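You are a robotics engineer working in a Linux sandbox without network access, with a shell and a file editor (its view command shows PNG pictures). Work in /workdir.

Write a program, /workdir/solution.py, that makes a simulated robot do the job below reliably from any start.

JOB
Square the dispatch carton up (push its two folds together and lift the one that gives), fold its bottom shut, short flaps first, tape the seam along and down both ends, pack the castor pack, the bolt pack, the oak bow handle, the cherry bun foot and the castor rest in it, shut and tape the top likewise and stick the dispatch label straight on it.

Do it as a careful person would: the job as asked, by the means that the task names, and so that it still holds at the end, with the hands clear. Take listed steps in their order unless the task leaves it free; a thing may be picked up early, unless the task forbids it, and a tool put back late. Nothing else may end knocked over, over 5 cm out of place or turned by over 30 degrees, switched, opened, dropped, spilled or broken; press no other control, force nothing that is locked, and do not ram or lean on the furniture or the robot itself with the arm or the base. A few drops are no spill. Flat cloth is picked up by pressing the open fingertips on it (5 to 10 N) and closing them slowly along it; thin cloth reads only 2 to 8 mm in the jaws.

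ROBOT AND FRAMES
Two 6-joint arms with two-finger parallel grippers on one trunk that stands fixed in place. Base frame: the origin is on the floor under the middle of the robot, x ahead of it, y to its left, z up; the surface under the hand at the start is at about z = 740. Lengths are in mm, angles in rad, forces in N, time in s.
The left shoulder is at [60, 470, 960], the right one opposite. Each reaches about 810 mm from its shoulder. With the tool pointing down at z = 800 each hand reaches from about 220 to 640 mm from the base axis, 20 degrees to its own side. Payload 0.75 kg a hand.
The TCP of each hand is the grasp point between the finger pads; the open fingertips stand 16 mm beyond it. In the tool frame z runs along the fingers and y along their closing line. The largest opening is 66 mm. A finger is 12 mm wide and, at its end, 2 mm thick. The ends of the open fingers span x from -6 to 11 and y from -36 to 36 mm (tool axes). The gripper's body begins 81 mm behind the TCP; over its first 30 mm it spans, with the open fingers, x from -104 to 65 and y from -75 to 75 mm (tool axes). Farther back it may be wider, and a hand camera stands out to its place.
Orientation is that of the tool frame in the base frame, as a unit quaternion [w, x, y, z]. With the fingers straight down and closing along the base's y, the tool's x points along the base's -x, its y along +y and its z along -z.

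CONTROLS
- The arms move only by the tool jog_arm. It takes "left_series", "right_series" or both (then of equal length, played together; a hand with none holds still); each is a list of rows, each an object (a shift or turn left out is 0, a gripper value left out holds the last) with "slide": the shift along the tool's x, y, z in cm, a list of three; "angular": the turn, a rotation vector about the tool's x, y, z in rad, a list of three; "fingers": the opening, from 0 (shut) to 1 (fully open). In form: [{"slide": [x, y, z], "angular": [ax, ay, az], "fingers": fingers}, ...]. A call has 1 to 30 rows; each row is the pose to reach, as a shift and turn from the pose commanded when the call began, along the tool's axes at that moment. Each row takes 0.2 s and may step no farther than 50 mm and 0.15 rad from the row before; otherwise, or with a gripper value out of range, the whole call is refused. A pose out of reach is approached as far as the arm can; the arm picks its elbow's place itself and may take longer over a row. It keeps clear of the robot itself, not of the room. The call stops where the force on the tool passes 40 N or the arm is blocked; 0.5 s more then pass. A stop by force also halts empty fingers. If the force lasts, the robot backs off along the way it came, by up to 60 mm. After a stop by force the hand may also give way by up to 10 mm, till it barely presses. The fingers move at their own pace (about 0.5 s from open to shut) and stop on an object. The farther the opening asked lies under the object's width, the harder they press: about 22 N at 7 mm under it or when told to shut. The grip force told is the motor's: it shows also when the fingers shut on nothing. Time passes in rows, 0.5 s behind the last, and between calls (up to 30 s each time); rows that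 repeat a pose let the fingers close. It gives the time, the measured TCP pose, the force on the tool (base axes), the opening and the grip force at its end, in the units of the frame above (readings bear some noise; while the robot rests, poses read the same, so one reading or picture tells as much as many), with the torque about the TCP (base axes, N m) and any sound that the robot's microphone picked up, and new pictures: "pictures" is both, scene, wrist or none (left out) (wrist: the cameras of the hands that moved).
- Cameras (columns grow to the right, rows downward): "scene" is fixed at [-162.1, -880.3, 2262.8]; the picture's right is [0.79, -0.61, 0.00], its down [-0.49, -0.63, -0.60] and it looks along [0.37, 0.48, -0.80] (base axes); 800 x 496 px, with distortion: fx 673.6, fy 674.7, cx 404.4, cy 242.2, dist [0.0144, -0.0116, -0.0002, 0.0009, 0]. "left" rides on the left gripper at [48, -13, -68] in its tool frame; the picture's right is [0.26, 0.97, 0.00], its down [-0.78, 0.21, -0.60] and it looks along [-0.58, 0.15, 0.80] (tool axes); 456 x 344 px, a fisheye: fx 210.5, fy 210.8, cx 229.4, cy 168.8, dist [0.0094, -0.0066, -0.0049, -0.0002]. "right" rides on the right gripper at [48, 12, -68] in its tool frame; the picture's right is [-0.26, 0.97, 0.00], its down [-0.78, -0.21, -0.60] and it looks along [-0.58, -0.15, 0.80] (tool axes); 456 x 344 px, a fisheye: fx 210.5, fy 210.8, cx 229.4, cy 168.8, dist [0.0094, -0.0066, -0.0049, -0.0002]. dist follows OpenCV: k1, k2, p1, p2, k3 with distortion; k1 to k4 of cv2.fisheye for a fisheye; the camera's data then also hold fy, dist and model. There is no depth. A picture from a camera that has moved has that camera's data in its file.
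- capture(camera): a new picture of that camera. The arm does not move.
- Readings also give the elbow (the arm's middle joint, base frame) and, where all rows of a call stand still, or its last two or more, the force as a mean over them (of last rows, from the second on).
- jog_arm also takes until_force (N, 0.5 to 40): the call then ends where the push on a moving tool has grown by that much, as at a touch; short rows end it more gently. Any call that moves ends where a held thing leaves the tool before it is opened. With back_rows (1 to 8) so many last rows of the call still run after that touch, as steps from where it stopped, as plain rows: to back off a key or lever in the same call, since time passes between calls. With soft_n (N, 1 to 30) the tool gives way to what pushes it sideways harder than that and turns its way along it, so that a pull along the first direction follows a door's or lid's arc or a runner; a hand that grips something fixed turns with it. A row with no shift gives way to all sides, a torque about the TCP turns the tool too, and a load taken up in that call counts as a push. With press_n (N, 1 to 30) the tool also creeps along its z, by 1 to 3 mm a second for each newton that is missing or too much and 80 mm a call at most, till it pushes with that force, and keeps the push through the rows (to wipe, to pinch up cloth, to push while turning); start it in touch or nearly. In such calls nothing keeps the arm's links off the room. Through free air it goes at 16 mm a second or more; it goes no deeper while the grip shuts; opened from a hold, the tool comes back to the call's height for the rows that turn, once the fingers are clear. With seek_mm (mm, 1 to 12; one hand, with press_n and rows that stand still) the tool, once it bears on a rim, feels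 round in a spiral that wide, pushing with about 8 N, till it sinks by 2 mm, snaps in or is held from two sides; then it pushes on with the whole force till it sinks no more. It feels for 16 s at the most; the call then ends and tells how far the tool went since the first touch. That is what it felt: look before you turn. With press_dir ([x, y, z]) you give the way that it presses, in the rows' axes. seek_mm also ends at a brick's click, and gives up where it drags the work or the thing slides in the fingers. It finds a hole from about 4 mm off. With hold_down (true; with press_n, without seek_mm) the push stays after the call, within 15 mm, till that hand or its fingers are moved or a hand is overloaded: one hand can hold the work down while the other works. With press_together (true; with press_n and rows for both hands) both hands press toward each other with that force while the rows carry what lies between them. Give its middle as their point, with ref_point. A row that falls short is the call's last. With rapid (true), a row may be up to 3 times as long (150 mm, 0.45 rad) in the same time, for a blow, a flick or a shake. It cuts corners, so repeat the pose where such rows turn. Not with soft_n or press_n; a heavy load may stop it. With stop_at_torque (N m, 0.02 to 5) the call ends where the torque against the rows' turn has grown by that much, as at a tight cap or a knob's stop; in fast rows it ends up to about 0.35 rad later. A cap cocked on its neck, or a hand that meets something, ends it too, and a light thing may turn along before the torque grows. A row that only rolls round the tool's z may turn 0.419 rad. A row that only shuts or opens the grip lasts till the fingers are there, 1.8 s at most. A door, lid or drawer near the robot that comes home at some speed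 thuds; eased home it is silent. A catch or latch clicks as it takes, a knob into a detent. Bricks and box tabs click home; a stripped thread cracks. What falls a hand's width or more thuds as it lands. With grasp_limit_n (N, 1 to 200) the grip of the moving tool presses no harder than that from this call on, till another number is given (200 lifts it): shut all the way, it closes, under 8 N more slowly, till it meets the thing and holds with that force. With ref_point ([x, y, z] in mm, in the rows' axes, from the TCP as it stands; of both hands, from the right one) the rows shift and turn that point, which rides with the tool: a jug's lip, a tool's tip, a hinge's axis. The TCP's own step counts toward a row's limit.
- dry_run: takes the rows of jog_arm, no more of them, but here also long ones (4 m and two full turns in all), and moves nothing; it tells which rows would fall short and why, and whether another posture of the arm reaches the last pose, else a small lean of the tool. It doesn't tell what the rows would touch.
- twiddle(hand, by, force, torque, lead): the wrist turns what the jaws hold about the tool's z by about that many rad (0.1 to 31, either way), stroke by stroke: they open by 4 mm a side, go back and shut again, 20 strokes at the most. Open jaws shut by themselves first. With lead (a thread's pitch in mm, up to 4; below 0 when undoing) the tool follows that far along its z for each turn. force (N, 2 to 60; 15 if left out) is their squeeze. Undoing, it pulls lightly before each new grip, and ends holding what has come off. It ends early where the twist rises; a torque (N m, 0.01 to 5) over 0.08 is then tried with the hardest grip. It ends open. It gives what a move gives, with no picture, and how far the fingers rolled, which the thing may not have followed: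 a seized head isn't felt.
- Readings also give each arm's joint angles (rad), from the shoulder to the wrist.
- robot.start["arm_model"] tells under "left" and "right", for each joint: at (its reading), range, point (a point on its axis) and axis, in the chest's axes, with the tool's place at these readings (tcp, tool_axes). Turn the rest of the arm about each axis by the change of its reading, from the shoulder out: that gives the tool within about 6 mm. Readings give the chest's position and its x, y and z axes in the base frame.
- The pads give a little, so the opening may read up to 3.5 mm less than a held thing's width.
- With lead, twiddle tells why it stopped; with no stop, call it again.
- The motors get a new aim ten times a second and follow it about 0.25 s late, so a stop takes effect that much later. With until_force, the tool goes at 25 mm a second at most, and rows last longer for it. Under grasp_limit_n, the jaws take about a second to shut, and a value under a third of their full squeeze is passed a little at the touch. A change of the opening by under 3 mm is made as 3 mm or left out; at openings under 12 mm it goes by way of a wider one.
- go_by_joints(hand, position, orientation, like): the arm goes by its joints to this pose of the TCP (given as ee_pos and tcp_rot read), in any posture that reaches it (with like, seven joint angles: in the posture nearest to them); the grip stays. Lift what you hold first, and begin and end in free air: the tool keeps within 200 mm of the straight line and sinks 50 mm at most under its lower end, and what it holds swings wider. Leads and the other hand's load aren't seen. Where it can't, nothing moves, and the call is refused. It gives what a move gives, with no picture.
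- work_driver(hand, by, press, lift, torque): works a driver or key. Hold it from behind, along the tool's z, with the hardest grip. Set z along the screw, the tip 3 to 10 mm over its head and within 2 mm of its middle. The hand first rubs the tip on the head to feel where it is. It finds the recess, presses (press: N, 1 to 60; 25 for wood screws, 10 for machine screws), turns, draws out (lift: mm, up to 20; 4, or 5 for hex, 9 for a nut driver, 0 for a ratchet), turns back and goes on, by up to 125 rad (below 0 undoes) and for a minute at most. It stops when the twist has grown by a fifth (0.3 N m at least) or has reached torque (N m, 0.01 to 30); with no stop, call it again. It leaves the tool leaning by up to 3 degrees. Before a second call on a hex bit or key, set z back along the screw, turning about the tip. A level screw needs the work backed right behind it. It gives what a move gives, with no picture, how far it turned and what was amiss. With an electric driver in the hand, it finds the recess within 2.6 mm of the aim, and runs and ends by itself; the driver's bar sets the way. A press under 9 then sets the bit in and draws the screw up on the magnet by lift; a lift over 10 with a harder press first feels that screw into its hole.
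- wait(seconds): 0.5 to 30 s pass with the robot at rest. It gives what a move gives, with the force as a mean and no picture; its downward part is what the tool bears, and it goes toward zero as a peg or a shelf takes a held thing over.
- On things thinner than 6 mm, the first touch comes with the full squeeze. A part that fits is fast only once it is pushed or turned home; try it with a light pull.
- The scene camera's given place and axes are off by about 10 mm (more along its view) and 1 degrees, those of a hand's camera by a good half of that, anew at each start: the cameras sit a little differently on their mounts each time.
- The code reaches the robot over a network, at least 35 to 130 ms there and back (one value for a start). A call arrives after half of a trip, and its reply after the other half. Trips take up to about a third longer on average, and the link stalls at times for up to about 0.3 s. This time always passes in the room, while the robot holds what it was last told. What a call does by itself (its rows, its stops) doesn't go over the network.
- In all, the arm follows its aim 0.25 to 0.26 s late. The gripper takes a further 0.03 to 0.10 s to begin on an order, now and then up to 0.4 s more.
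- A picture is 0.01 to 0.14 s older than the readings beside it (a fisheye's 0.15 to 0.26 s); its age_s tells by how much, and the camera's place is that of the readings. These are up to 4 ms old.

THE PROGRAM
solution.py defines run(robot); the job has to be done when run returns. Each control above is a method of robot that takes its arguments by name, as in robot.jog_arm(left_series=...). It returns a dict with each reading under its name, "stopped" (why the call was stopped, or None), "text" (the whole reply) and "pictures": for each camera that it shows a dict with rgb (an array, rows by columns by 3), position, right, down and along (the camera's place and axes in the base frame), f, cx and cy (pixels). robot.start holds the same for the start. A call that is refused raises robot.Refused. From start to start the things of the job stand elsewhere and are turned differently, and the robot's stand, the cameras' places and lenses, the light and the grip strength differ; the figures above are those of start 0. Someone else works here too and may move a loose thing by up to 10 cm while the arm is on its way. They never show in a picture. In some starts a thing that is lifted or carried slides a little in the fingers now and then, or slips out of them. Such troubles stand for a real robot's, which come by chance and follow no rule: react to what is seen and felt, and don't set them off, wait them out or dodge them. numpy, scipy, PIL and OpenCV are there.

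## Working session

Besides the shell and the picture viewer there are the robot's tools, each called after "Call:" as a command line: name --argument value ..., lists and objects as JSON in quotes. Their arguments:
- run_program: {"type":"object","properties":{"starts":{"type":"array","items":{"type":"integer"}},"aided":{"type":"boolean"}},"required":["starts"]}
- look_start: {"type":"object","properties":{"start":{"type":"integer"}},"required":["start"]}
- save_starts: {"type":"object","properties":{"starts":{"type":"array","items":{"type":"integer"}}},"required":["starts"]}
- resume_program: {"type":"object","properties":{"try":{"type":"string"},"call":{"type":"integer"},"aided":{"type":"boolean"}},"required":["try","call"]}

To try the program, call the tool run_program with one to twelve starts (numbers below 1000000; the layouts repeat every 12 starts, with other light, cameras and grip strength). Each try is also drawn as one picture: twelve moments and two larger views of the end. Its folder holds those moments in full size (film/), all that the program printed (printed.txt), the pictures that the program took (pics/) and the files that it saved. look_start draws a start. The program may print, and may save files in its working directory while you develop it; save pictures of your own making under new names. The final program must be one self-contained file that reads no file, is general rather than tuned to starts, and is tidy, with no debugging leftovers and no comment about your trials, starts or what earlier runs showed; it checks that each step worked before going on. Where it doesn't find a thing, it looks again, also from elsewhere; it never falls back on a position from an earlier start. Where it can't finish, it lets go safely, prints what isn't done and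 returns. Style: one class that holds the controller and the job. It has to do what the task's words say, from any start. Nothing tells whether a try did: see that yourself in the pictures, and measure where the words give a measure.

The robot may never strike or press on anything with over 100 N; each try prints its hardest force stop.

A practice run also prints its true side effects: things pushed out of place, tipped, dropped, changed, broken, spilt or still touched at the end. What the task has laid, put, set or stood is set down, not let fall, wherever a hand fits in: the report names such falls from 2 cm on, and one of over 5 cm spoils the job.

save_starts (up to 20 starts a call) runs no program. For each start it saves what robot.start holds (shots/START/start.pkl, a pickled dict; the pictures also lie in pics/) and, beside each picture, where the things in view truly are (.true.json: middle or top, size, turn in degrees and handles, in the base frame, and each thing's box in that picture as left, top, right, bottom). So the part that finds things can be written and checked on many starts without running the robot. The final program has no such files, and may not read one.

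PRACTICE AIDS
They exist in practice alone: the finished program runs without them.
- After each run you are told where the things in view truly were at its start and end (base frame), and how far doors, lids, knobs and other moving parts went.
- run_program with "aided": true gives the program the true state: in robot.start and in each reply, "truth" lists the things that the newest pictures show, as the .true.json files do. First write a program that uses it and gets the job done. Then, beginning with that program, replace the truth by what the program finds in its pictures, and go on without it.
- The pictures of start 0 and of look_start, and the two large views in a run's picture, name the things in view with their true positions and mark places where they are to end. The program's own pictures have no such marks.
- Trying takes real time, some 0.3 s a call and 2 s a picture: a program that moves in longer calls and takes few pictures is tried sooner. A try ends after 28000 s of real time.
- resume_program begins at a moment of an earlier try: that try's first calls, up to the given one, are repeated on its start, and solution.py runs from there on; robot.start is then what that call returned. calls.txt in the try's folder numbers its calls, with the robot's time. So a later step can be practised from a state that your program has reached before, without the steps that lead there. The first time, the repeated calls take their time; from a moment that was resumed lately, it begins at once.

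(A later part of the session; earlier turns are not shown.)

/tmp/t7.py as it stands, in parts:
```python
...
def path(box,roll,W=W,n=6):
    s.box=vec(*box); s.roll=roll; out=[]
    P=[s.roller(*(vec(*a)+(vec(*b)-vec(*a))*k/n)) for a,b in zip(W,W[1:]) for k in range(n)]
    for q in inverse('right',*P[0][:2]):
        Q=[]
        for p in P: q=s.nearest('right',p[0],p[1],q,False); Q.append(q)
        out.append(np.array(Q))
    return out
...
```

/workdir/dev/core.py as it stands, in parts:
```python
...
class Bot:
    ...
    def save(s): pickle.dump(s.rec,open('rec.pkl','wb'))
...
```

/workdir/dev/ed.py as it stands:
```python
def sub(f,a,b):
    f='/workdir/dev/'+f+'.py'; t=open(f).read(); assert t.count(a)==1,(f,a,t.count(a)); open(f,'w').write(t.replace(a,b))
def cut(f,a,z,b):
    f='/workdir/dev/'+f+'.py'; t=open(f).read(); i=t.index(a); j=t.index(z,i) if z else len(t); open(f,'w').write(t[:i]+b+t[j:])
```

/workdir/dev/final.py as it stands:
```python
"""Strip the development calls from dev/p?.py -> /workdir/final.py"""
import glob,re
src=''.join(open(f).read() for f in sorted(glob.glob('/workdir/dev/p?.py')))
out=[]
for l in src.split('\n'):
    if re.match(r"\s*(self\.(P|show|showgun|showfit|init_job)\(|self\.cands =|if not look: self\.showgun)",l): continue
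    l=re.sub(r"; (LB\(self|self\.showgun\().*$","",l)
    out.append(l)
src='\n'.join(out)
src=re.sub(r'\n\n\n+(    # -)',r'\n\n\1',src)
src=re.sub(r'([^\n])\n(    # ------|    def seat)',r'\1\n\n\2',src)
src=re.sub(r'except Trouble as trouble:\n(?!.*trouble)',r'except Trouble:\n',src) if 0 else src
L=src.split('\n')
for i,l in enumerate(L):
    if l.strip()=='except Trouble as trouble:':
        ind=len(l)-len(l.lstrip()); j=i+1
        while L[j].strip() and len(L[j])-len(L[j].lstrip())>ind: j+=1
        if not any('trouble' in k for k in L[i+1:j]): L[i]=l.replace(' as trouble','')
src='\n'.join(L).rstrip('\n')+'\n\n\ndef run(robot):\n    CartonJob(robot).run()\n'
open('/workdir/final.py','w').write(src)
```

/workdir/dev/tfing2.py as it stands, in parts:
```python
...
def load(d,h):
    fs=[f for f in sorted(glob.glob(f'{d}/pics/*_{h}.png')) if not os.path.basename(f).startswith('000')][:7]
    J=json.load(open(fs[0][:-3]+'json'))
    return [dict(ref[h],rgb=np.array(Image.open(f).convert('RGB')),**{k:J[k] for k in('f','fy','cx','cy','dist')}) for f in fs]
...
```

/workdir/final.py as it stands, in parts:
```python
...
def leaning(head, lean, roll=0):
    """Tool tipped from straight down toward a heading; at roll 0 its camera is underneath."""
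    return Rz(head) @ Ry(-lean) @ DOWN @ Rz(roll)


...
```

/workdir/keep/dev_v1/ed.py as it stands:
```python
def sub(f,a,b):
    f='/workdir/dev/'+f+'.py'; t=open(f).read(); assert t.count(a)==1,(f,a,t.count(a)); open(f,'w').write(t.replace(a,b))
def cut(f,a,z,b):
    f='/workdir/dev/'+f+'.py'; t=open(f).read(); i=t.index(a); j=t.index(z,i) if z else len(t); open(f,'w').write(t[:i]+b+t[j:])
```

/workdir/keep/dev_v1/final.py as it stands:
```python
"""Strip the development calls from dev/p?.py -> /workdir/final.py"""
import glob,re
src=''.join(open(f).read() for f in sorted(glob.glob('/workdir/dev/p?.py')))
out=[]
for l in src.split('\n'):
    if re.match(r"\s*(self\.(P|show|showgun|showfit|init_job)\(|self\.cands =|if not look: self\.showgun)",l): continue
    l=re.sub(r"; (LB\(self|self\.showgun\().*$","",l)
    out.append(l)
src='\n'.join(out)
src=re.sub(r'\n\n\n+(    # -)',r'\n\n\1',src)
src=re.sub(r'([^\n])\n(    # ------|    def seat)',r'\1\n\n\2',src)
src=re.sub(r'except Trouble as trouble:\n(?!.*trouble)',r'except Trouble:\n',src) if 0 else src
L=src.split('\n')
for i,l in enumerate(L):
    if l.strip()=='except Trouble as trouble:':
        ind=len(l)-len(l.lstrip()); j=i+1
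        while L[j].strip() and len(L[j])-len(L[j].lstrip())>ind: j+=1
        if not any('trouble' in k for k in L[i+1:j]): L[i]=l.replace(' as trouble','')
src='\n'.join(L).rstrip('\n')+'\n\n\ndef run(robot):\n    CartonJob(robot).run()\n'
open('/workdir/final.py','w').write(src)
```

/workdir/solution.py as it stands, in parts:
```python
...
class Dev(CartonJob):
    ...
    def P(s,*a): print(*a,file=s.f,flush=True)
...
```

Call:
resume_program --try "120_start67" --call 99 --aided true

```text
start 67: the program ran to its end; ended at 387 s after 132 calls; force stops 0; side effects: none; picture: runs/125_start67/film.png
truly, at the start (base frame, mm): dispatch carton middle [386.0, 64.0, 742.0], turned -89.0 degrees; castor pack middle [464.0, 357.0, 757.0], turned 163.0 degrees; dispatch carton inside top [342.0, 64.0, 828.0], turned -89.0 degrees; bolt pack middle [363.0, 249.0, 755.0], turned 115.0 degrees; oak bow handle middle [298.0, 413.0, 755.0], turned -171.0 degrees; cherry bun foot middle [489.0, 244.0, 759.0], turned -170.0 degrees; castor rest middle [571.0, 243.0, 749.0], turned 67.0 degrees; dispatch label middle [606.0, -395.0, 815.0], turned -95.0 degrees; dispatch carton back wall middle [389.0, -105.0, 752.0], turned to 178.0 degrees (shut 90.0, open 0.0); dispatch carton back bottom flap middle [295.0, -107.0, 752.0], turned to 0.0 degrees (shut 90.0, open 0.0); dispatch carton front bottom flap middle [292.0, 63.0, 742.0], turned to 0.0 degrees (shut 90.0, open 0.0); dispatch carton left wall middle [386.0, 100.0, 749.0], turned to 2.0 degrees (shut 90.0, open 0.0); dispatch carton left bottom flap middle [296.0, 98.0, 749.0], turned to 0.0 degrees (shut 90.0, open 0.0); dispatch carton back top flap middle [482.0, -104.0, 752.0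], turned to 0.0 degrees (shut 90.0, open 0.0); dispatch carton front top flap middle [480.0, 66.0, 742.0], turned to 0.0 degrees (shut 90.0, open 0.0); dispatch carton left top flap middle [476.0, 101.0, 749.0], turned to 0.0 degrees (shut 90.0, open 0.0)
truly, at the end (base frame, mm): dispatch carton middle [374.0, -125.0, 876.0], turned -40.0 degrees; castor pack middle [464.0, 357.0, 757.0], turned 163.0 degrees; dispatch carton inside top [429.0, -58.0, 921.0], turned -40.0 degrees; oak bow handle middle [298.0, 413.0, 755.0], turned -171.0 degrees; cherry bun foot middle [489.0, 244.0, 759.0], turned -170.0 degrees; castor rest middle [571.0, 243.0, 749.0], turned 67.0 degrees; dispatch label middle [606.0, -395.0, 815.0], turned -95.0 degrees; dispatch carton left bottom flap middle [370.0, -11.0, 924.0], turned to 88.9 degrees (shut 90.0, open 0.0); dispatch carton back bottom flap middle [468.0, -22.0, 953.0], turned to 53.0 degrees (shut 90.0, open 0.0); dispatch carton front bottom flap middle [395.0, -99.0, 955.0], turned to 50.6 degrees (shut 90.0, open 0.0); dispatch carton left wall middle [338.0, 18.0, 876.0], turned to 87.7 degrees (shut 90.0, open 0.0); dispatch carton back wall middle [490.0, 4.0, 876.0], turned to 92.3 degrees (shut 90.0, open 0.0); dispatch carton right bottom flap middle [493.0, -109.0, 924.0], turned to 88.9 degrees (shut 90.0, open 0.0); dispatch carton left top flap middle [338.0, 18.0, 787.0], turned to -0.0 degrees (shut 90.0, open 0.0); dispatch carton right wall middle [526.0, -138.0, 876.0], turned to 87.7 degrees (shut 90.0, open 0.0); dispatch carton back top flap middle [489.0, 3.0, 783.0], turned to 1.8 degrees (shut 90.0, open 0.0)
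truly, parts that move: dispatch carton back wall turns from 90 (shut) to 0 (open) degrees: 178 at the start, 45 to 178 on the way, 92.3 at the end; dispatch carton back bottom flap turns from 90 (shut) to 0 (open) degrees: 0 at the start, 0 to 90.3 on the way, 53 at the end; dispatch carton front bottom flap turns from 90 (shut) to 0 (open) degrees: 0 at the start, -0.2 to 90.3 on the way, 50.6 at the end; dispatch carton left wall turns from 90 (shut) to 0 (open) degrees: 2 at the start, 2 to 135 on the way, 87.7 at the end; dispatch carton left bottom flap turns from 90 (shut) to 0 (open) degrees: 0 at the start, 0 to 148.4 on the way, 88.9 at the end; dispatch carton back top flap turns from 90 (shut) to 0 (open) degrees: 0 at the start, -1.5 to 9 on the way, 1.8 at the end; dispatch carton front top flap turns from 90 (shut) to 0 (open) degrees: 0 at the start, -2.1 to 6.2 on the way, -1.2 at the end; dispatch carton left top flap turns from 90 (shut) to 0 (open) degrees: 0 at the start, 0 to 0 on the way, -0 at the end
Setback at 243 s: let fall.
Setback at 294 s: let fall.
Setback at 348 s: let fall.
Setback at 366 s: the tape gun is not where it was.
Setback at 383 s: the tape gun was not found.
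```

```bash
cd /workdir && cp keep/final_v6.py solution.py; grep -v "measured\|   fit" runs/125_start67/log.txt | cut -c1-200; python3 - <<'E'
import glob,pickle
from PIL import Image, ImageDraw
fs=sorted(glob.glob('runs/125_start67/views/*_r.pkl'))[-10:-4]
M=Image.new('RGB',(456*3,344*2))
for k,f in enumerate(fs):
    v=pickle.load(open(f,'rb'))[0]; M.paste(Image.fromarray(v['rgb']),((k%3)*456,(k//3)*344)); print(f[-9:],{k:(t['centre'],t['yaw'],t['tilt']) for k,t in v['truth'].items() if 'gun' in k})
M.save('/tmp/x.png')
E
```

```text
resumed 99 0.7
   find tape gun [ 354.9 -334.4   -8.3] 0.9834710743801653
   room 95.2828010078823 0.25
   near [-1.8  0.8  0.6] 0.98 98.97824340371817
   near [-1.7  0.6  0.2] 0.8292682926829268 99.86224595462117
   in hand [ 0.   7.4 46.7  0.3 -0. ] 0.99 [-268.8  153.9  -81.5]
   in hand [-1.4  7.7 43.3 -1.3 -0. ] 0.88 [-305.   174.1   10.6]
   find tape gun [ 351.9 -330.2   -8. ] 1.0
   room 94.86534019959801 0.25
   near [-1.9  0.3  0.2] 0.9932885906040269 93.09887015621203
   near [-0.8  0.5  0.2] 0.8583333333333333 97.31005076586936
  !! let fall
DROP None
   find tape gun [ 356.6 -372.4   -3.3] 0.9770114942528736
   room 124.01440536683295 0.1858176289413387
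   near [-1.9  1.8  0.4] 0.974025974025974 94.21773432164939
   near [-1.2  0.3 -0.3] 0.84375 96.48712307609318
   in hand [ 0.9  7.5 47.   0.4 -0. ] 0.97 [-289.9  167.1  -82.5]
   in hand [-0.5  7.7 43.9 -1.3  0. ] 0.88 [-300.9  173.1   11.3]
BACK ([387.0, -316.0, 769.0], -9.0, 0)
   find tape gun [ 349.4 -329.2   -8.5] 0.9781021897810219
   room 94.9836324633177 0.25
   near [-1.5  0.8  0.3] 0.9798657718120806 102.29205880259804
   near [-1.5  0.9  0.3] 0.8583333333333333 102.28589276241264
  !! let fall
DROP None
   find tape gun [ 313.3 -404.6   -4.2] 0.8494623655913979
   room 164.65540587062782 0.1113332828141651
   near [-1.3 -0.5 -0.4] 0.9632352941176471 102.12190707308272
   near [-0.8  1.1  0.1] 0.8666666666666667 99.934775041215
   in hand [-3.2  5.8 61.   1.7 -0.1] 0.97 [-277.6  223.6  -81.2]
   in hand [-1.9  9.4 43.7 -1.1  0. ] 0.93 [-300.3  177.5   13.8]
BACK ([383.0, -315.0, 769.0], -9.0, 0)
   find tape gun [ 345.8 -327.4   -8.7] 0.9926470588235294
   room 95.69701926643508 0.25
   near [-1.7 -0.2  0.2] 1.0 105.31918464066356
   near [-1.4  0.8  0.2] 0.8833333333333333 107.7260011500231
  >> 199 heard: thud
  !! let fall
DROP ([376.0, -214.0, 767.0], -40.0, 176)
   find tape gun [ 476.9 -224.8  179.1] 0.5402298850574713
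   find tape gun [ 412.3 -293.7  -43.2] 0.31746031746031744
   find tape gun [ 478.7 -245.   165.4] 0.7285714285714285
   room -4.053021729953912 0.1784679854011777
   near [ 5.1 -4.5 -8.1] 0.24793388429752067 -2.266863340387076
  !! the tape gun is not where it was
   find tape gun [ 476.4 -221.2  180.6] 0.4049586776859504
   find tape gun [ 440.6 -174.3 -135.2] 0.37748344370860926
   find tape gun [ 474.5 -260.9  152.9] 0.27722772277227725
   find tape gun [ 355.8 -311.7   34.2] 0.4105263157894737
  !! the tape gun was not found
Traceback run:2114 exp:1995 insist:785 return_gun:1886 take_gun:1345 find_gun:1325 find_thing:1321 Trouble('the tape gun was not found')
real 331 s, sim 387 s
205_r.pkl {'red tape gun': ([376.0, -214.0, 767.0], -40.0, 176)}
208_r.pkl {'red tape gun': ([376.0, -214.0, 767.0], -40.0, 176)}
210_r.pkl {'red tape gun': ([376.0, -214.0, 767.0], -40.0, 176)}
212_r.pkl {'red tape gun': ([376.0, -214.0, 767.0], -40.0, 176)}
214_r.pkl {'red tape gun': ([376.0, -214.0, 767.0], -40.0, 176)}
220_r.pkl {'red tape gun': ([376.0, -214.0, 767.0], -40.0, 176)}
```

View /tmp/x.png

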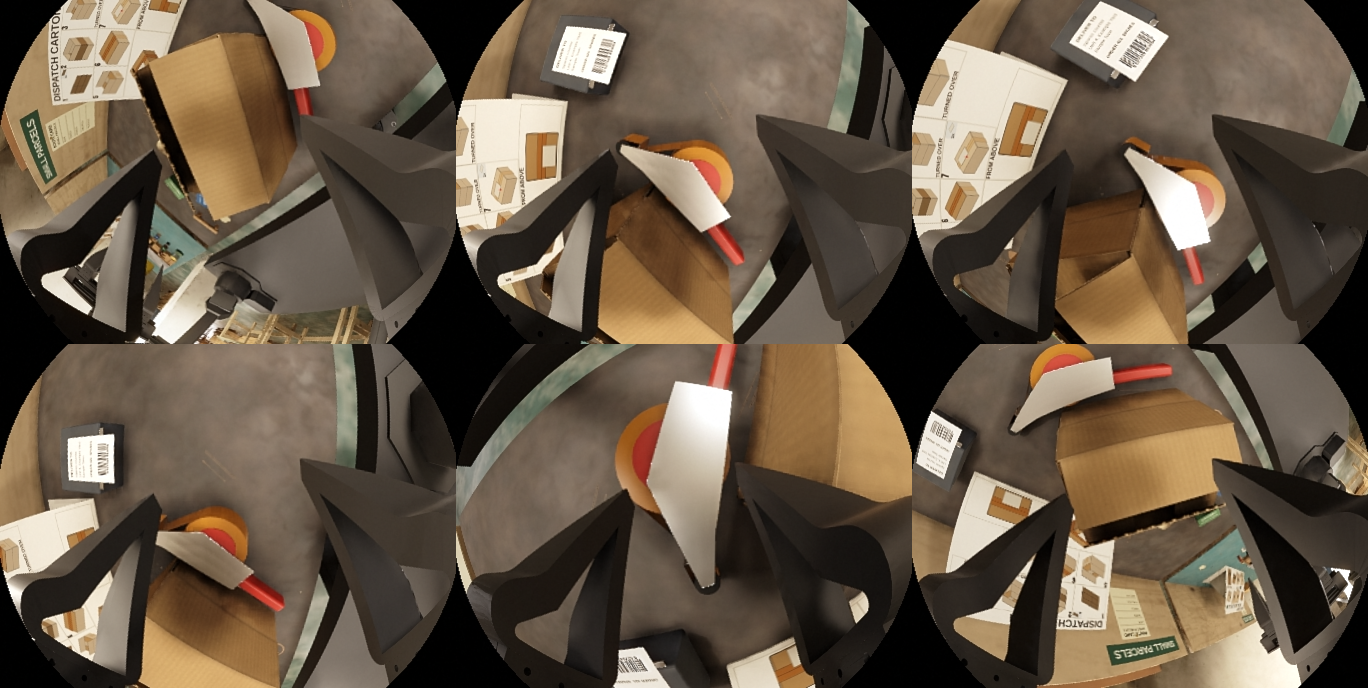

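```bash
cd /workdir && python3 dev/final.py && cp final.py solution.py && cp final.py keep/final_v7.py && diff keep/final_v6.py keep/final_v7.py; awk 'length>120' solution.py | wc -l; python3 -m pyflakes solution.py 2>&1 | head -3; python3 -m py_compile solution.py && echo compiled
```

```text
325c325
< TAN, RED = (1, 0, -1), (2, -3, 0)
---
> TAN, RED, CRIMSON = (1, 0, -1), (2, -3, 0), (1, -2, 1)
1297c1297
<     def find_thing(self, name, model, tint, places, least=0.65):
---
>     def find_thing(self, name, model, tint, places, least=0.65, turns=(0,)):
1302,1303c1302,1303
<             spot, share = max((self.locate(cams, model, vec(x + ahead, y, 0), tint, 120, 48)
<                                for ahead in (-70, 70)), key=lambda found: found[1])
---
>             spot, share = max((self.locate(cams, model, vec(x + ahead, y, turn), tint, 120, 48)
>                                for ahead in (-70, 70) for turn in turns), key=lambda found: found[1])
1309c1309,1311
<         return self.find_thing("tape gun", gun_solids, TAN, ((450, -350), (540, -330), (380, -400), (480, -480)))
---
>         """Where the gun lies; after a fall it may point any way."""
>         return self.find_thing("tape gun", gun_solids, TAN, ((450, -350), (540, -330), (380, -400), (480, -480)),
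>                                turns=(0, 90, -90, 180) if self.gun_rest else (0,))
1313c1315,1316
<         weak grip, so its nose stays on the table till it points well down."""
---
>         weak grip, so its nose stays on the table till it points well down. Close to the shoulder
>         there is no room for the hand to lean far."""
1315c1318,1319
<             C, back = Rz(gun[2] + turn), max(0, gun[0] - 450)
---
>             C, back = Rz(gun[2] + turn), max(-60, gun[0] - 450)
>             lean = np.clip((norm(gun[:2] - shoulder("right")[:2]) - 200) / 3.3, 10, 33)
1317c1321
<                      C @ leaning(0, 33 - pitch, 180)) for pitch, up in [*((p, 0) for p in range(0, 51, 5)), (50, 100)]]
---
>                      C @ leaning(0, lean - pitch, 180)) for pitch, up in [*((p, 0) for p in range(0, 51, 5)), (50, 100)]]
1327a1332,1334
>         if self.gun_rest and (gap(ways[0][0] + HAND_OUTLINE @ ways[0][1].T, self.box, self.bulk) < -15
>                               or self.posture(h, ways)[2] < -0.03):
>             raise Trouble("the tape gun has fallen where the hand cannot take it")
1330,1331c1337,1341
<             seen, share = self.locate([self.sight(h)], gun_solids, gun, TAN, 30, 0)
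<             if share < 0.45 or norm(seen[:2] - gun[:2]) > 15:
---
>             cam = self.sight(h)
>             seen, share = self.locate([cam], gun_solids, gun, TAN, 30, 0)
>             handle = project(cam, lying([np.outer(range(-60, 1, 6), X)], seen, TABLE + 46)[0])
>             red = np.median(sample(tinted(cam["rgb"], CRIMSON), handle))
>             if share < 0.45 or red < 45 or norm(seen[:2] - gun[:2]) > 15:
1
python3.13: No module named pyflakes
compiled
```

```bash
cd /workdir && python3 - <<'E'
import sys
sys.path.insert(0,'/workdir/dev')
from ed import *
sub('p5','''                     C @ leaning(0, lean - pitch, 180)) for pitch, up in [*((p, 0) for p in range(0, 51, 5)), (50, 100)]]''','''                     C @ leaning(0, lean - pitch, 180))
                    for pitch, up in [*((p, 0) for p in range(0, 51, 5)), (50, 100)]]''')
E
python3 dev/final.py && cp final.py solution.py && cp final.py keep/final_v7.py; awk 'length>120' solution.py | wc -l; python3 -m py_compile solution.py && echo compiled; grep -c "self.P(\|showgun\|showfit\|init_job\|open(" solution.py
```

```text
0
compiled
0
```

Call:
run_program --starts '[144,145,146,147,148,149,150,151,152,153,154,155]'

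```text
start 144: the program ran to its end; ended at 798 s after 408 calls; force stops 0; side effects: none; picture: runs/126_start144/film.png
truly, at the start (base frame, mm): dispatch carton middle [472.0, 57.0, 742.0], turned -105.0 degrees; castor pack middle [459.0, 400.0, 757.0], turned 156.0 degrees; dispatch carton inside top [429.0, 69.0, 828.0], turned -105.0 degrees; bolt pack middle [565.0, 266.0, 755.0], turned -123.0 degrees; oak bow handle middle [423.0, 285.0, 755.0], turned 104.0 degrees; cherry bun foot middle [670.0, 282.0, 759.0], turned -176.0 degrees; castor rest middle [324.0, 363.0, 749.0], turned -139.0 degrees; dispatch label middle [462.0, -498.0, 815.0], turned -86.0 degrees; dispatch carton back bottom flap middle [336.0, -82.0, 752.0], turned to 0.0 degrees (shut 90.0, open 0.0); dispatch carton right bottom flap middle [331.0, -116.0, 745.0], turned to -0.0 degrees (shut 90.0, open 0.0); dispatch carton left bottom flap middle [395.0, 115.0, 749.0], turned to 0.0 degrees (shut 90.0, open 0.0); dispatch carton front bottom flap middle [382.0, 82.0, 742.0], turned to 0.0 degrees (shut 90.0, open 0.0); dispatch carton back wall middle [427.0, -107.0, 752.0], turned to 178.0 degrees (shut 90.0, open 0.0); dispatch carton left wall middle [481.0, 91.0, 749.0], turned to 2.0 degrees (shut 90.0, open 0.0); dispatch carton right wall middle [417.0, -141.0, 745.0], turned to 2.0 degrees (shut 90.0, open 0.0); dispatch carton left top flap middle [568.0, 67.0, 749.0], turned to 0.0 degrees (shut 90.0, open 0.0)
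truly, at the end (base frame, mm): dispatch label middle [378.0, -79.0, 845.0], turned 46.0 degrees; dispatch carton back top flap middle [382.0, -80.0, 843.0], turned to 90.2 degrees (shut 90.0, open 0.0); dispatch carton left top flap middle [357.0, 5.0, 839.0], turned to 89.9 degrees (shut 90.0, open 0.0); dispatch carton front top flap middle [444.0, -20.0, 843.0], turned to 90.2 degrees (shut 90.0, open 0.0); dispatch carton right top flap middle [470.0, -105.0, 839.0], turned to 89.9 degrees (shut 90.0, open 0.0); dispatch carton back wall middle [351.0, -111.0, 792.0], turned to 89.3 degrees (shut 90.0, open 0.0); dispatch carton left wall middle [326.0, 35.0, 792.0], turned to 90.7 degrees (shut 90.0, open 0.0); dispatch carton right wall middle [500.0, -136.0, 792.0], turned to 90.7 degrees (shut 90.0, open 0.0); red tape gun middle [547.0, -315.0, 769.0], turned 1.0 degrees; label feeder middle [488.0, -496.0, 777.0], turned -86.0 degrees
truly, parts that move: dispatch carton back bottom flap turns from 90 (shut) to 0 (open) degrees: 0 at the start, -0.3 to 90.3 on the way, 90 at the end; dispatch carton right bottom flap turns from 90 (shut) to 0 (open) degrees: -0 at the start, -0 to 147.2 on the way, 89.7 at the end; dispatch carton left bottom flap turns from 90 (shut) to 0 (open) degrees: 0 at the start, 0 to 147.6 on the way, 89.7 at the end; dispatch carton front bottom flap turns from 90 (shut) to 0 (open) degrees: 0 at the start, -0.6 to 90.3 on the way, 90 at the end; dispatch carton back wall turns from 90 (shut) to 0 (open) degrees: 178 at the start, 45 to 178 on the way, 89.3 at the end; dispatch carton left wall turns from 90 (shut) to 0 (open) degrees: 2 at the start, 2 to 135 on the way, 90.7 at the end; dispatch carton right wall turns from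 90 (shut) to 0 (open) degrees: 2 at the start, 2 to 135 on the way, 90.7 at the end; dispatch carton left top flap turns from 90 (shut) to 0 (open) degrees: 0 at the start, 0 to 147 on the way, 89.9 at the end
Setback at 476 s: the cherry bun foot was not gripped properly.
The carton is packed, taped and labelled.

start 145: the program ran to its end; ended at 873 s after 447 calls; force stops 0; side effects: none; picture: runs/126_start145/film.png
truly, at the start (base frame, mm): dispatch carton middle [424.0, 24.0, 742.0], turned -74.0 degrees; castor pack middle [605.0, 327.0, 757.0], turned 137.0 degrees; dispatch carton inside top [381.0, 11.0, 828.0], turned -74.0 degrees; bolt pack middle [493.0, 248.0, 755.0], turned 21.0 degrees; oak bow handle middle [442.0, 413.0, 755.0], turned 50.0 degrees; cherry bun foot middle [310.0, 375.0, 759.0], turned -11.0 degrees; castor rest middle [387.0, 275.0, 749.0], turned 28.0 degrees; dispatch label middle [418.0, -533.0, 815.0], turned -76.0 degrees; dispatch carton front bottom flap middle [334.0, -3.0, 742.0], turned to 0.0 degrees (shut 90.0, open 0.0); dispatch carton left bottom flap middle [328.0, 32.0, 749.0], turned to 0.0 degrees (shut 90.0, open 0.0); dispatch carton back bottom flap middle [382.0, -166.0, 752.0], turned to 0.0 degrees (shut 90.0, open 0.0); dispatch carton left wall middle [414.0, 58.0, 749.0], turned to 2.0 degrees (shut 90.0, open 0.0); dispatch carton back wall middle [472.0, -139.0, 752.0], turned to 178.0 degrees (shut 90.0, open 0.0); dispatch carton left top flap middle [500.0, 83.0, 749.0], turned to 0.0 degrees (shut 90.0, open 0.0); dispatch carton front top flap middle [514.0, 50.0, 742.0], turned to 0.0 degrees (shut 90.0, open 0.0); dispatch carton back top flap middle [562.0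, -112.0, 752.0], turned to 0.0 degrees (shut 90.0, open 0.0)
truly, at the end (base frame, mm): dispatch carton middle [467.0, 7.0, 792.0], turned -46.0 degrees; dispatch label middle [374.0, -84.0, 845.0], turned 44.0 degrees; dispatch carton back top flap middle [370.0, -81.0, 843.0], turned to 90.2 degrees (shut 90.0, open 0.0); dispatch carton left top flap middle [348.0, 4.0, 839.0], turned to 89.9 degrees (shut 90.0, open 0.0); dispatch carton front top flap middle [436.0, -23.0, 843.0], turned to 90.2 degrees (shut 90.0, open 0.0); dispatch carton right top flap middle [459.0, -107.0, 839.0], turned to 89.9 degrees (shut 90.0, open 0.0); dispatch carton back wall middle [339.0, -111.0, 792.0], turned to 88.6 degrees (shut 90.0, open 0.0); dispatch carton left wall middle [318.0, 36.0, 792.0], turned to 91.4 degrees (shut 90.0, open 0.0); dispatch carton right wall middle [488.0, -139.0, 792.0], turned to 91.4 degrees (shut 90.0, open 0.0); red tape gun middle [501.0, -345.0, 769.0], turned -2.0 degrees; label feeder middle [444.0, -527.0, 777.0], turned -76.0 degrees
truly, parts that move: dispatch carton front bottom flap turns from 90 (shut) to 0 (open) degrees: 0 at the start, -0.3 to 90.3 on the way, 90 at the end; dispatch carton left bottom flap turns from 90 (shut) to 0 (open) degrees: 0 at the start, 0 to 148.1 on the way, 89.7 at the end; dispatch carton back bottom flap turns from 90 (shut) to 0 (open) degrees: 0 at the start, 0 to 90.3 on the way, 90 at the end; dispatch carton left wall turns from 90 (shut) to 0 (open) degrees: 2 at the start, 2 to 135 on the way, 91.4 at the end; dispatch carton back wall turns from 90 (shut) to 0 (open) degrees: 178 at the start, 45 to 178 on the way, 88.6 at the end; dispatch carton left top flap turns from 90 (shut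) to 0 (open) degrees: 0 at the start, 0 to 147.1 on the way, 89.9 at the end; dispatch carton front top flap turns from 90 (shut) to 0 (open) degrees: 0 at the start, 0 to 90.3 on the way, 90.2 at the end; dispatch carton back top flap turns from 90 (shut) to 0 (open) degrees: 0 at the start, -1.3 to 90.3 on the way, 90.2 at the end
The carton is packed, taped and labelled.

start 146: the program ran to its end; ended at 696 s after 377 calls; force stops 0; side effects: none; picture: runs/126_start146/film.png
truly, at the start (base frame, mm): dispatch carton middle [503.0, 18.0, 742.0], turned -106.0 degrees; castor pack middle [547.0, 270.0, 757.0], turned 10.0 degrees; dispatch carton inside top [460.0, 31.0, 828.0], turned -106.0 degrees; bolt pack middle [555.0, 386.0, 755.0], turned 56.0 degrees; oak bow handle middle [428.0, 295.0, 755.0], turned -97.0 degrees; cherry bun foot middle [360.0, 216.0, 759.0], turned -51.0 degrees; castor rest middle [354.0, 338.0, 749.0], turned 138.0 degrees; dispatch label middle [678.0, -512.0, 815.0], turned -82.0 degrees; dispatch carton back bottom flap middle [365.0, -118.0, 752.0], turned to 0.0 degrees (shut 90.0, open 0.0); dispatch carton right bottom flap middle [358.0, -153.0, 745.0], turned to -0.0 degrees (shut 90.0, open 0.0); dispatch carton left bottom flap middle [426.0, 77.0, 749.0], turned to 0.0 degrees (shut 90.0, open 0.0); dispatch carton back wall middle [455.0, -145.0, 752.0], turned to 178.0 degrees (shut 90.0, open 0.0); dispatch carton front bottom flap middle [413.0, 45.0, 742.0], turned to 0.0 degrees (shut 90.0, open 0.0); dispatch carton left wall middle [513.0, 52.0, 749.0], turned to 2.0 degrees (shut 90.0, open 0.0); dispatch carton back top flap middle [545.0, -171.0, 752.0], turned to 0.0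 degrees (shut 90.0, open 0.0); dispatch carton left top flap middle [599.0, 26.0, 749.0], turned to 0.0 degrees (shut 90.0, open 0.0)
truly, at the end (base frame, mm): dispatch carton middle [482.0, -27.0, 792.0], turned -44.0 degrees; oak bow handle middle [382.0, -127.0, 762.0], turned -28.0 degrees; dispatch label middle [678.0, -512.0, 815.0], turned -82.0 degrees; dispatch carton right top flap middle [479.0, -144.0, 841.0], turned to 88.2 degrees (shut 90.0, open 0.0); dispatch carton back top flap middle [386.0, -128.0, 869.0], turned to 52.4 degrees (shut 90.0, open 0.0); red tape gun middle [523.0, -247.0, 767.0], turned 33.0 degrees; dispatch carton right wall middle [510.0, -174.0, 792.0], turned to 89.7 degrees (shut 90.0, open 0.0); dispatch carton front top flap middle [458.0, -52.0, 869.0], turned to 53.3 degrees (shut 90.0, open 0.0); dispatch carton back wall middle [362.0, -153.0, 792.0], turned to 90.3 degrees (shut 90.0, open 0.0); dispatch carton right bottom flap middle [479.0, -144.0, 745.0], turned to 89.7 degrees (shut 90.0, open 0.0); label feeder middle [704.0, -508.0, 777.0], turned -82.0 degrees; dispatch carton left top flap middle [365.0, -36.0, 841.0], turned to 88.1 degrees (shut 90.0, open 0.0)
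truly, parts that move: dispatch carton back bottom flap turns from 90 (shut) to 0 (open) degrees: 0 at the start, 0 to 90.3 on the way, 90 at the end; dispatch carton right bottom flap turns from 90 (shut) to 0 (open) degrees: -0 at the start, -0 to 147.3 on the way, 89.7 at the end; dispatch carton left bottom flap turns from 90 (shut) to 0 (open) degrees: 0 at the start, 0 to 147.2 on the way, 89.7 at the end; dispatch carton back wall turns from 90 (shut) to 0 (open) degrees: 178 at the start, 45 to 178 on the way, 90.3 at the end; dispatch carton front bottom flap turns from 90 (shut) to 0 (open) degrees: 0 at the start, -0.3 to 90.3 on the way, 90 at the end; dispatch carton left wall turns from 90 (shut) to 0 (open) degrees: 2 at the start, 2 to 135 on the way, 89.7 at the end; dispatch carton back top flap turns from 90 (shut) to 0 (open) degrees: 0 at the start, -1.5 to 90.3 on the way, 52.4 at the end; dispatch carton left top flap turns from 90 (shut) to 0 (open) degrees: 0 at the start, 0 to 147.1 on the way, 88.1 at the end
Setback at 621 s: a move ended early: stopped in row 6 (right hand): the held thing left the tool; the commanded pose is now the measured one.
Setback at 633 s: the tape gun has fallen where the hand cannot take it.
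Setback at 650 s: the tape gun was not found.
Setback at 666 s: the tape gun was not found.
Not done: stopped because the tape gun was not found; still to do: tape the top, label it.

start 147: the program ran to its end; ended at 800 s after 415 calls; force stops 0; side effects: none; picture: runs/126_start147/film.png
truly, at the start (base frame, mm): dispatch carton middle [491.0, 16.0, 742.0], turned -111.0 degrees; castor pack middle [647.0, 286.0, 757.0], turned -155.0 degrees; dispatch carton inside top [449.0, 32.0, 828.0], turned -111.0 degrees; bolt pack middle [469.0, 291.0, 755.0], turned 47.0 degrees; oak bow handle middle [533.0, 409.0, 755.0], turned 169.0 degrees; cherry bun foot middle [372.0, 220.0, 759.0], turned -95.0 degrees; castor rest middle [377.0, 318.0, 749.0], turned 26.0 degrees; dispatch label middle [580.0, -527.0, 815.0], turned -94.0 degrees; dispatch carton back bottom flap middle [342.0, -108.0, 752.0], turned to 0.0 degrees (shut 90.0, open 0.0); dispatch carton back wall middle [429.0, -142.0, 752.0], turned to 178.0 degrees (shut 90.0, open 0.0); dispatch carton front bottom flap middle [403.0, 50.0, 742.0], turned to 0.0 degrees (shut 90.0, open 0.0); dispatch carton left bottom flap middle [420.0, 81.0, 749.0], turned to 0.0 degrees (shut 90.0, open 0.0); dispatch carton left wall middle [503.0, 49.0, 749.0], turned to 2.0 degrees (shut 90.0, open 0.0); dispatch carton back top flap middle [517.0, -176.0, 752.0], turned to 0.0 degrees (shut 90.0, open 0.0); dispatch carton front top flap middle [578.0, -18.0, 742.0], turned to 0.0 degrees (shut 90.0, open 0.0); dispatch carton left top flap middle [587.0, 16.0, 749.0], turned to 0.0 degrees (shut 90.0, open 0.0)
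truly, at the end (base frame, mm): dispatch carton middle [469.0, 9.0, 792.0], turned -45.0 degrees; dispatch label middle [376.0, -87.0, 845.0], turned 46.0 degrees; dispatch carton back top flap middle [379.0, -86.0, 843.0], turned to 90.2 degrees (shut 90.0, open 0.0); dispatch carton front top flap middle [438.0, -22.0, 843.0], turned to 90.2 degrees (shut 90.0, open 0.0); dispatch carton left top flap middle [353.0, 2.0, 839.0], turned to 89.9 degrees (shut 90.0, open 0.0); dispatch carton right top flap middle [464.0, -110.0, 839.0], turned to 89.9 degrees (shut 90.0, open 0.0); dispatch carton back wall middle [349.0, -117.0, 792.0], turned to 91.2 degrees (shut 90.0, open 0.0); dispatch carton left wall middle [322.0, 31.0, 792.0], turned to 88.8 degrees (shut 90.0, open 0.0); dispatch carton right wall middle [496.0, -140.0, 792.0], turned to 88.8 degrees (shut 90.0, open 0.0); red tape gun middle [559.0, -371.0, 769.0], turned -4.0 degrees
truly, parts that move: dispatch carton back bottom flap turns from 90 (shut) to 0 (open) degrees: 0 at the start, -1.5 to 90.3 on the way, 90 at the end; dispatch carton back wall turns from 90 (shut) to 0 (open) degrees: 178 at the start, 45 to 178 on the way, 91.2 at the end; dispatch carton front bottom flap turns from 90 (shut) to 0 (open) degrees: 0 at the start, -1.4 to 90.3 on the way, 90 at the end; dispatch carton left bottom flap turns from 90 (shut) to 0 (open) degrees: 0 at the start, 0 to 148 on the way, 89.7 at the end; dispatch carton left wall turns from 90 (shut) to 0 (open) degrees: 2 at the start, 2 to 135 on the way, 88.8 at the end; dispatch carton back top flap turns from 90 (shut) to 0 (open) degrees: 0 at the start, -1.5 to 90.3 on the way, 90.2 at the end; dispatch carton front top flap turns from 90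 (shut) to 0 (open) degrees: 0 at the start, 0 to 90.3 on the way, 90.2 at the end; dispatch carton left top flap turns from 90 (shut) to 0 (open) degrees: 0 at the start, 0 to 147.1 on the way, 89.9 at the end
Setback at 375 s: the castor pack was not gripped properly.
Setback at 515 s: the castor rest is not where it was.
The carton is packed, taped and labelled.

start 148: the program ran to its end; ended at 821 s after 413 calls; force stops 1, the hardest at 44 N; side effects: none; picture: runs/126_start148/film.png
truly, at the start (base frame, mm): castor pack middle [517.0, 269.0, 757.0], turned 110.0 degrees; dispatch carton inside top [363.0, 40.0, 828.0], turned -96.0 degrees; bolt pack middle [626.0, 336.0, 755.0], turned -111.0 degrees; oak bow handle middle [408.0, 376.0, 755.0], turned 41.0 degrees; cherry bun foot middle [358.0, 230.0, 759.0], turned 155.0 degrees; castor rest middle [265.0, 303.0, 749.0], turned -136.0 degrees; dispatch label middle [411.0, -520.0, 815.0], turned -85.0 degrees; dispatch carton back wall middle [390.0, -133.0, 752.0], turned to 178.0 degrees (shut 90.0, open 0.0); dispatch carton back bottom flap middle [297.0, -123.0, 752.0], turned to 0.0 degrees (shut 90.0, open 0.0); dispatch carton front bottom flap middle [314.0, 46.0, 742.0], turned to 0.0 degrees (shut 90.0, open 0.0); dispatch carton left bottom flap middle [322.0, 80.0, 749.0], turned to 0.0 degrees (shut 90.0, open 0.0); dispatch carton left wall middle [411.0, 71.0, 749.0], turned to 2.0 degrees (shut 90.0, open 0.0); dispatch carton right bottom flap middle [297.0, -159.0, 745.0], turned to -0.0 degrees (shut 90.0, open 0.0); dispatch carton right wall middle [386.0, -168.0, 745.0], turned to 2.0 degrees (shut 90.0, open 0.0); dispatch carton back top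 flap middle [483.0, -143.0, 752.0], turned to 0.0 degrees (shut 90.0, open 0.0); dispatch carton front top flap middle [501.0, 26.0, 742.0], turned to 0.0 degrees (shut 90.0, open 0.0)
truly, at the end (base frame, mm): dispatch carton middle [478.0, 16.0, 792.0], turned -45.0 degrees; dispatch label middle [384.0, -75.0, 845.0], turned 45.0 degrees; dispatch carton back top flap middle [383.0, -74.0, 843.0], turned to 90.2 degrees (shut 90.0, open 0.0); dispatch carton left top flap middle [359.0, 11.0, 839.0], turned to 89.9 degrees (shut 90.0, open 0.0); dispatch carton front top flap middle [447.0, -15.0, 843.0], turned to 90.2 degrees (shut 90.0, open 0.0); dispatch carton right top flap middle [471.0, -99.0, 839.0], turned to 89.9 degrees (shut 90.0, open 0.0); dispatch carton back wall middle [352.0, -104.0, 792.0], turned to 88.8 degrees (shut 90.0, open 0.0); dispatch carton left wall middle [329.0, 42.0, 792.0], turned to 91.2 degrees (shut 90.0, open 0.0); dispatch carton right wall middle [501.0, -131.0, 792.0], turned to 91.2 degrees (shut 90.0, open 0.0); red tape gun middle [423.0, -354.0, 769.0], turned -7.0 degrees; leaflet middle [736.0, -100.0, 873.0], turned -89.0 degrees; label feeder middle [437.0, -517.0, 777.0], turned -85.0 degrees
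truly, parts that move: dispatch carton back wall turns from 90 (shut) to 0 (open) degrees: 178 at the start, 45 to 178 on the way, 88.8 at the end; dispatch carton back bottom flap turns from 90 (shut) to 0 (open) degrees: 0 at the start, -1.5 to 90.3 on the way, 90 at the end; dispatch carton front bottom flap turns from 90 (shut) to 0 (open) degrees: 0 at the start, -1.4 to 90.3 on the way, 90 at the end; dispatch carton left bottom flap turns from 90 (shut) to 0 (open) degrees: 0 at the start, 0 to 147.5 on the way, 89.7 at the end; dispatch carton left wall turns from 90 (shut) to 0 (open) degrees: 2 at the start, 2 to 135 on the way, 91.2 at the end; dispatch carton right bottom flap turns from 90 (shut) to 0 (open) degrees: -0 at the start, -0 to 147.6 on the way, 89.7 at the end; dispatch carton right wall turns from 90 (shut) to 0 (open) degrees: 2 at the start, 2 to 135 on the way, 91.2 at the end; dispatch carton back top flap turns from 90 (shut) to 0 (open) degrees: 0 at the start, -1.4 to 90.3 on the way, 90.2 at the end
Setback at 466 s: a move ended early: stopped in row 6 (left hand): the force on the tool passed its limit at 44 N (the readings are from after the stop); the commanded pose is now the measured one.
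The carton is packed, taped and labelled.

start 149: the program ran to its end; ended at 784 s after 396 calls; force stops 0; side effects: none; picture: runs/126_start149/film.png
truly, at the start (base frame, mm): castor pack middle [416.0, 231.0, 757.0], turned 28.0 degrees; dispatch carton inside top [401.0, 54.0, 828.0], turned -93.0 degrees; bolt pack middle [571.0, 262.0, 755.0], turned 15.0 degrees; oak bow handle middle [515.0, 415.0, 755.0], turned -36.0 degrees; cherry bun foot middle [646.0, 376.0, 759.0], turned -87.0 degrees; castor rest middle [375.0, 312.0, 749.0], turned -89.0 degrees; dispatch label middle [629.0, -521.0, 815.0], turned -92.0 degrees; dispatch carton back bottom flap middle [344.0, -113.0, 752.0], turned to 0.0 degrees (shut 90.0, open 0.0); dispatch carton front bottom flap middle [352.0, 57.0, 742.0], turned to 0.0 degrees (shut 90.0, open 0.0); dispatch carton left bottom flap middle [357.0, 92.0, 749.0], turned to 0.0 degrees (shut 90.0, open 0.0); dispatch carton right bottom flap middle [347.0, -148.0, 745.0], turned to -0.0 degrees (shut 90.0, open 0.0); dispatch carton back wall middle [438.0, -117.0, 752.0], turned to 178.0 degrees (shut 90.0, open 0.0); dispatch carton left wall middle [447.0, 88.0, 749.0], turned to 2.0 degrees (shut 90.0, open 0.0); dispatch carton right wall middle [436.0, -153.0, 745.0], turned to 2.0 degrees (shut 90.0, open 0.0); dispatch carton back top flap middle [532.0, -121.0, 752.0], turned to 0.0 degrees (shut 90.0, open 0.0); dispatch carton front top flap middle [539.0, 48.0, 742.0], turned to 0.0 degrees (shut 90.0, open 0.0)
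truly, at the end (base frame, mm): dispatch carton middle [473.0, 11.0, 792.0], turned -46.0 degrees; dispatch label middle [380.0, -81.0, 845.0], turned 45.0 degrees; dispatch carton back top flap middle [381.0, -82.0, 843.0], turned to 90.2 degrees (shut 90.0, open 0.0); dispatch carton left top flap middle [357.0, 5.0, 839.0], turned to 89.9 degrees (shut 90.0, open 0.0); dispatch carton front top flap middle [442.0, -20.0, 843.0], turned to 90.2 degrees (shut 90.0, open 0.0); dispatch carton right top flap middle [466.0, -107.0, 839.0], turned to 89.9 degrees (shut 90.0, open 0.0); dispatch carton back wall middle [350.0, -112.0, 792.0], turned to 90.6 degrees (shut 90.0, open 0.0); dispatch carton left wall middle [326.0, 36.0, 792.0], turned to 89.4 degrees (shut 90.0, open 0.0); dispatch carton right wall middle [497.0, -138.0, 792.0], turned to 89.4 degrees (shut 90.0, open 0.0); red tape gun middle [500.0, -306.0, 769.0], turned 3.0 degrees; leaflet middle [801.0, 67.0, 873.0], turned -98.0 degrees
truly, parts that move: dispatch carton back bottom flap turns from 90 (shut) to 0 (open) degrees: 0 at the start, 0 to 90.3 on the way, 90 at the end; dispatch carton front bottom flap turns from 90 (shut) to 0 (open) degrees: 0 at the start, -1.3 to 90.3 on the way, 90 at the end; dispatch carton left bottom flap turns from 90 (shut) to 0 (open) degrees: 0 at the start, 0 to 148 on the way, 89.7 at the end; dispatch carton right bottom flap turns from 90 (shut) to 0 (open) degrees: -0 at the start, -0 to 147.4 on the way, 89.7 at the end; dispatch carton back wall turns from 90 (shut) to 0 (open) degrees: 178 at the start, 45 to 178 on the way, 90.6 at the end; dispatch carton left wall turns from 90 (shut) to 0 (open) degrees: 2 at the start, 2 to 135 on the way,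 89.4 at the end; dispatch carton right wall turns from 90 (shut) to 0 (open) degrees: 2 at the start, 2 to 135 on the way, 89.4 at the end; dispatch carton back top flap turns from 90 (shut) to 0 (open) degrees: 0 at the start, -1.7 to 90.3 on the way, 90.2 at the end
The carton is packed, taped and labelled.

start 150: the program ran to its end; ended at 784 s after 397 calls; force stops 0; side effects: none; picture: runs/126_start150/film.png
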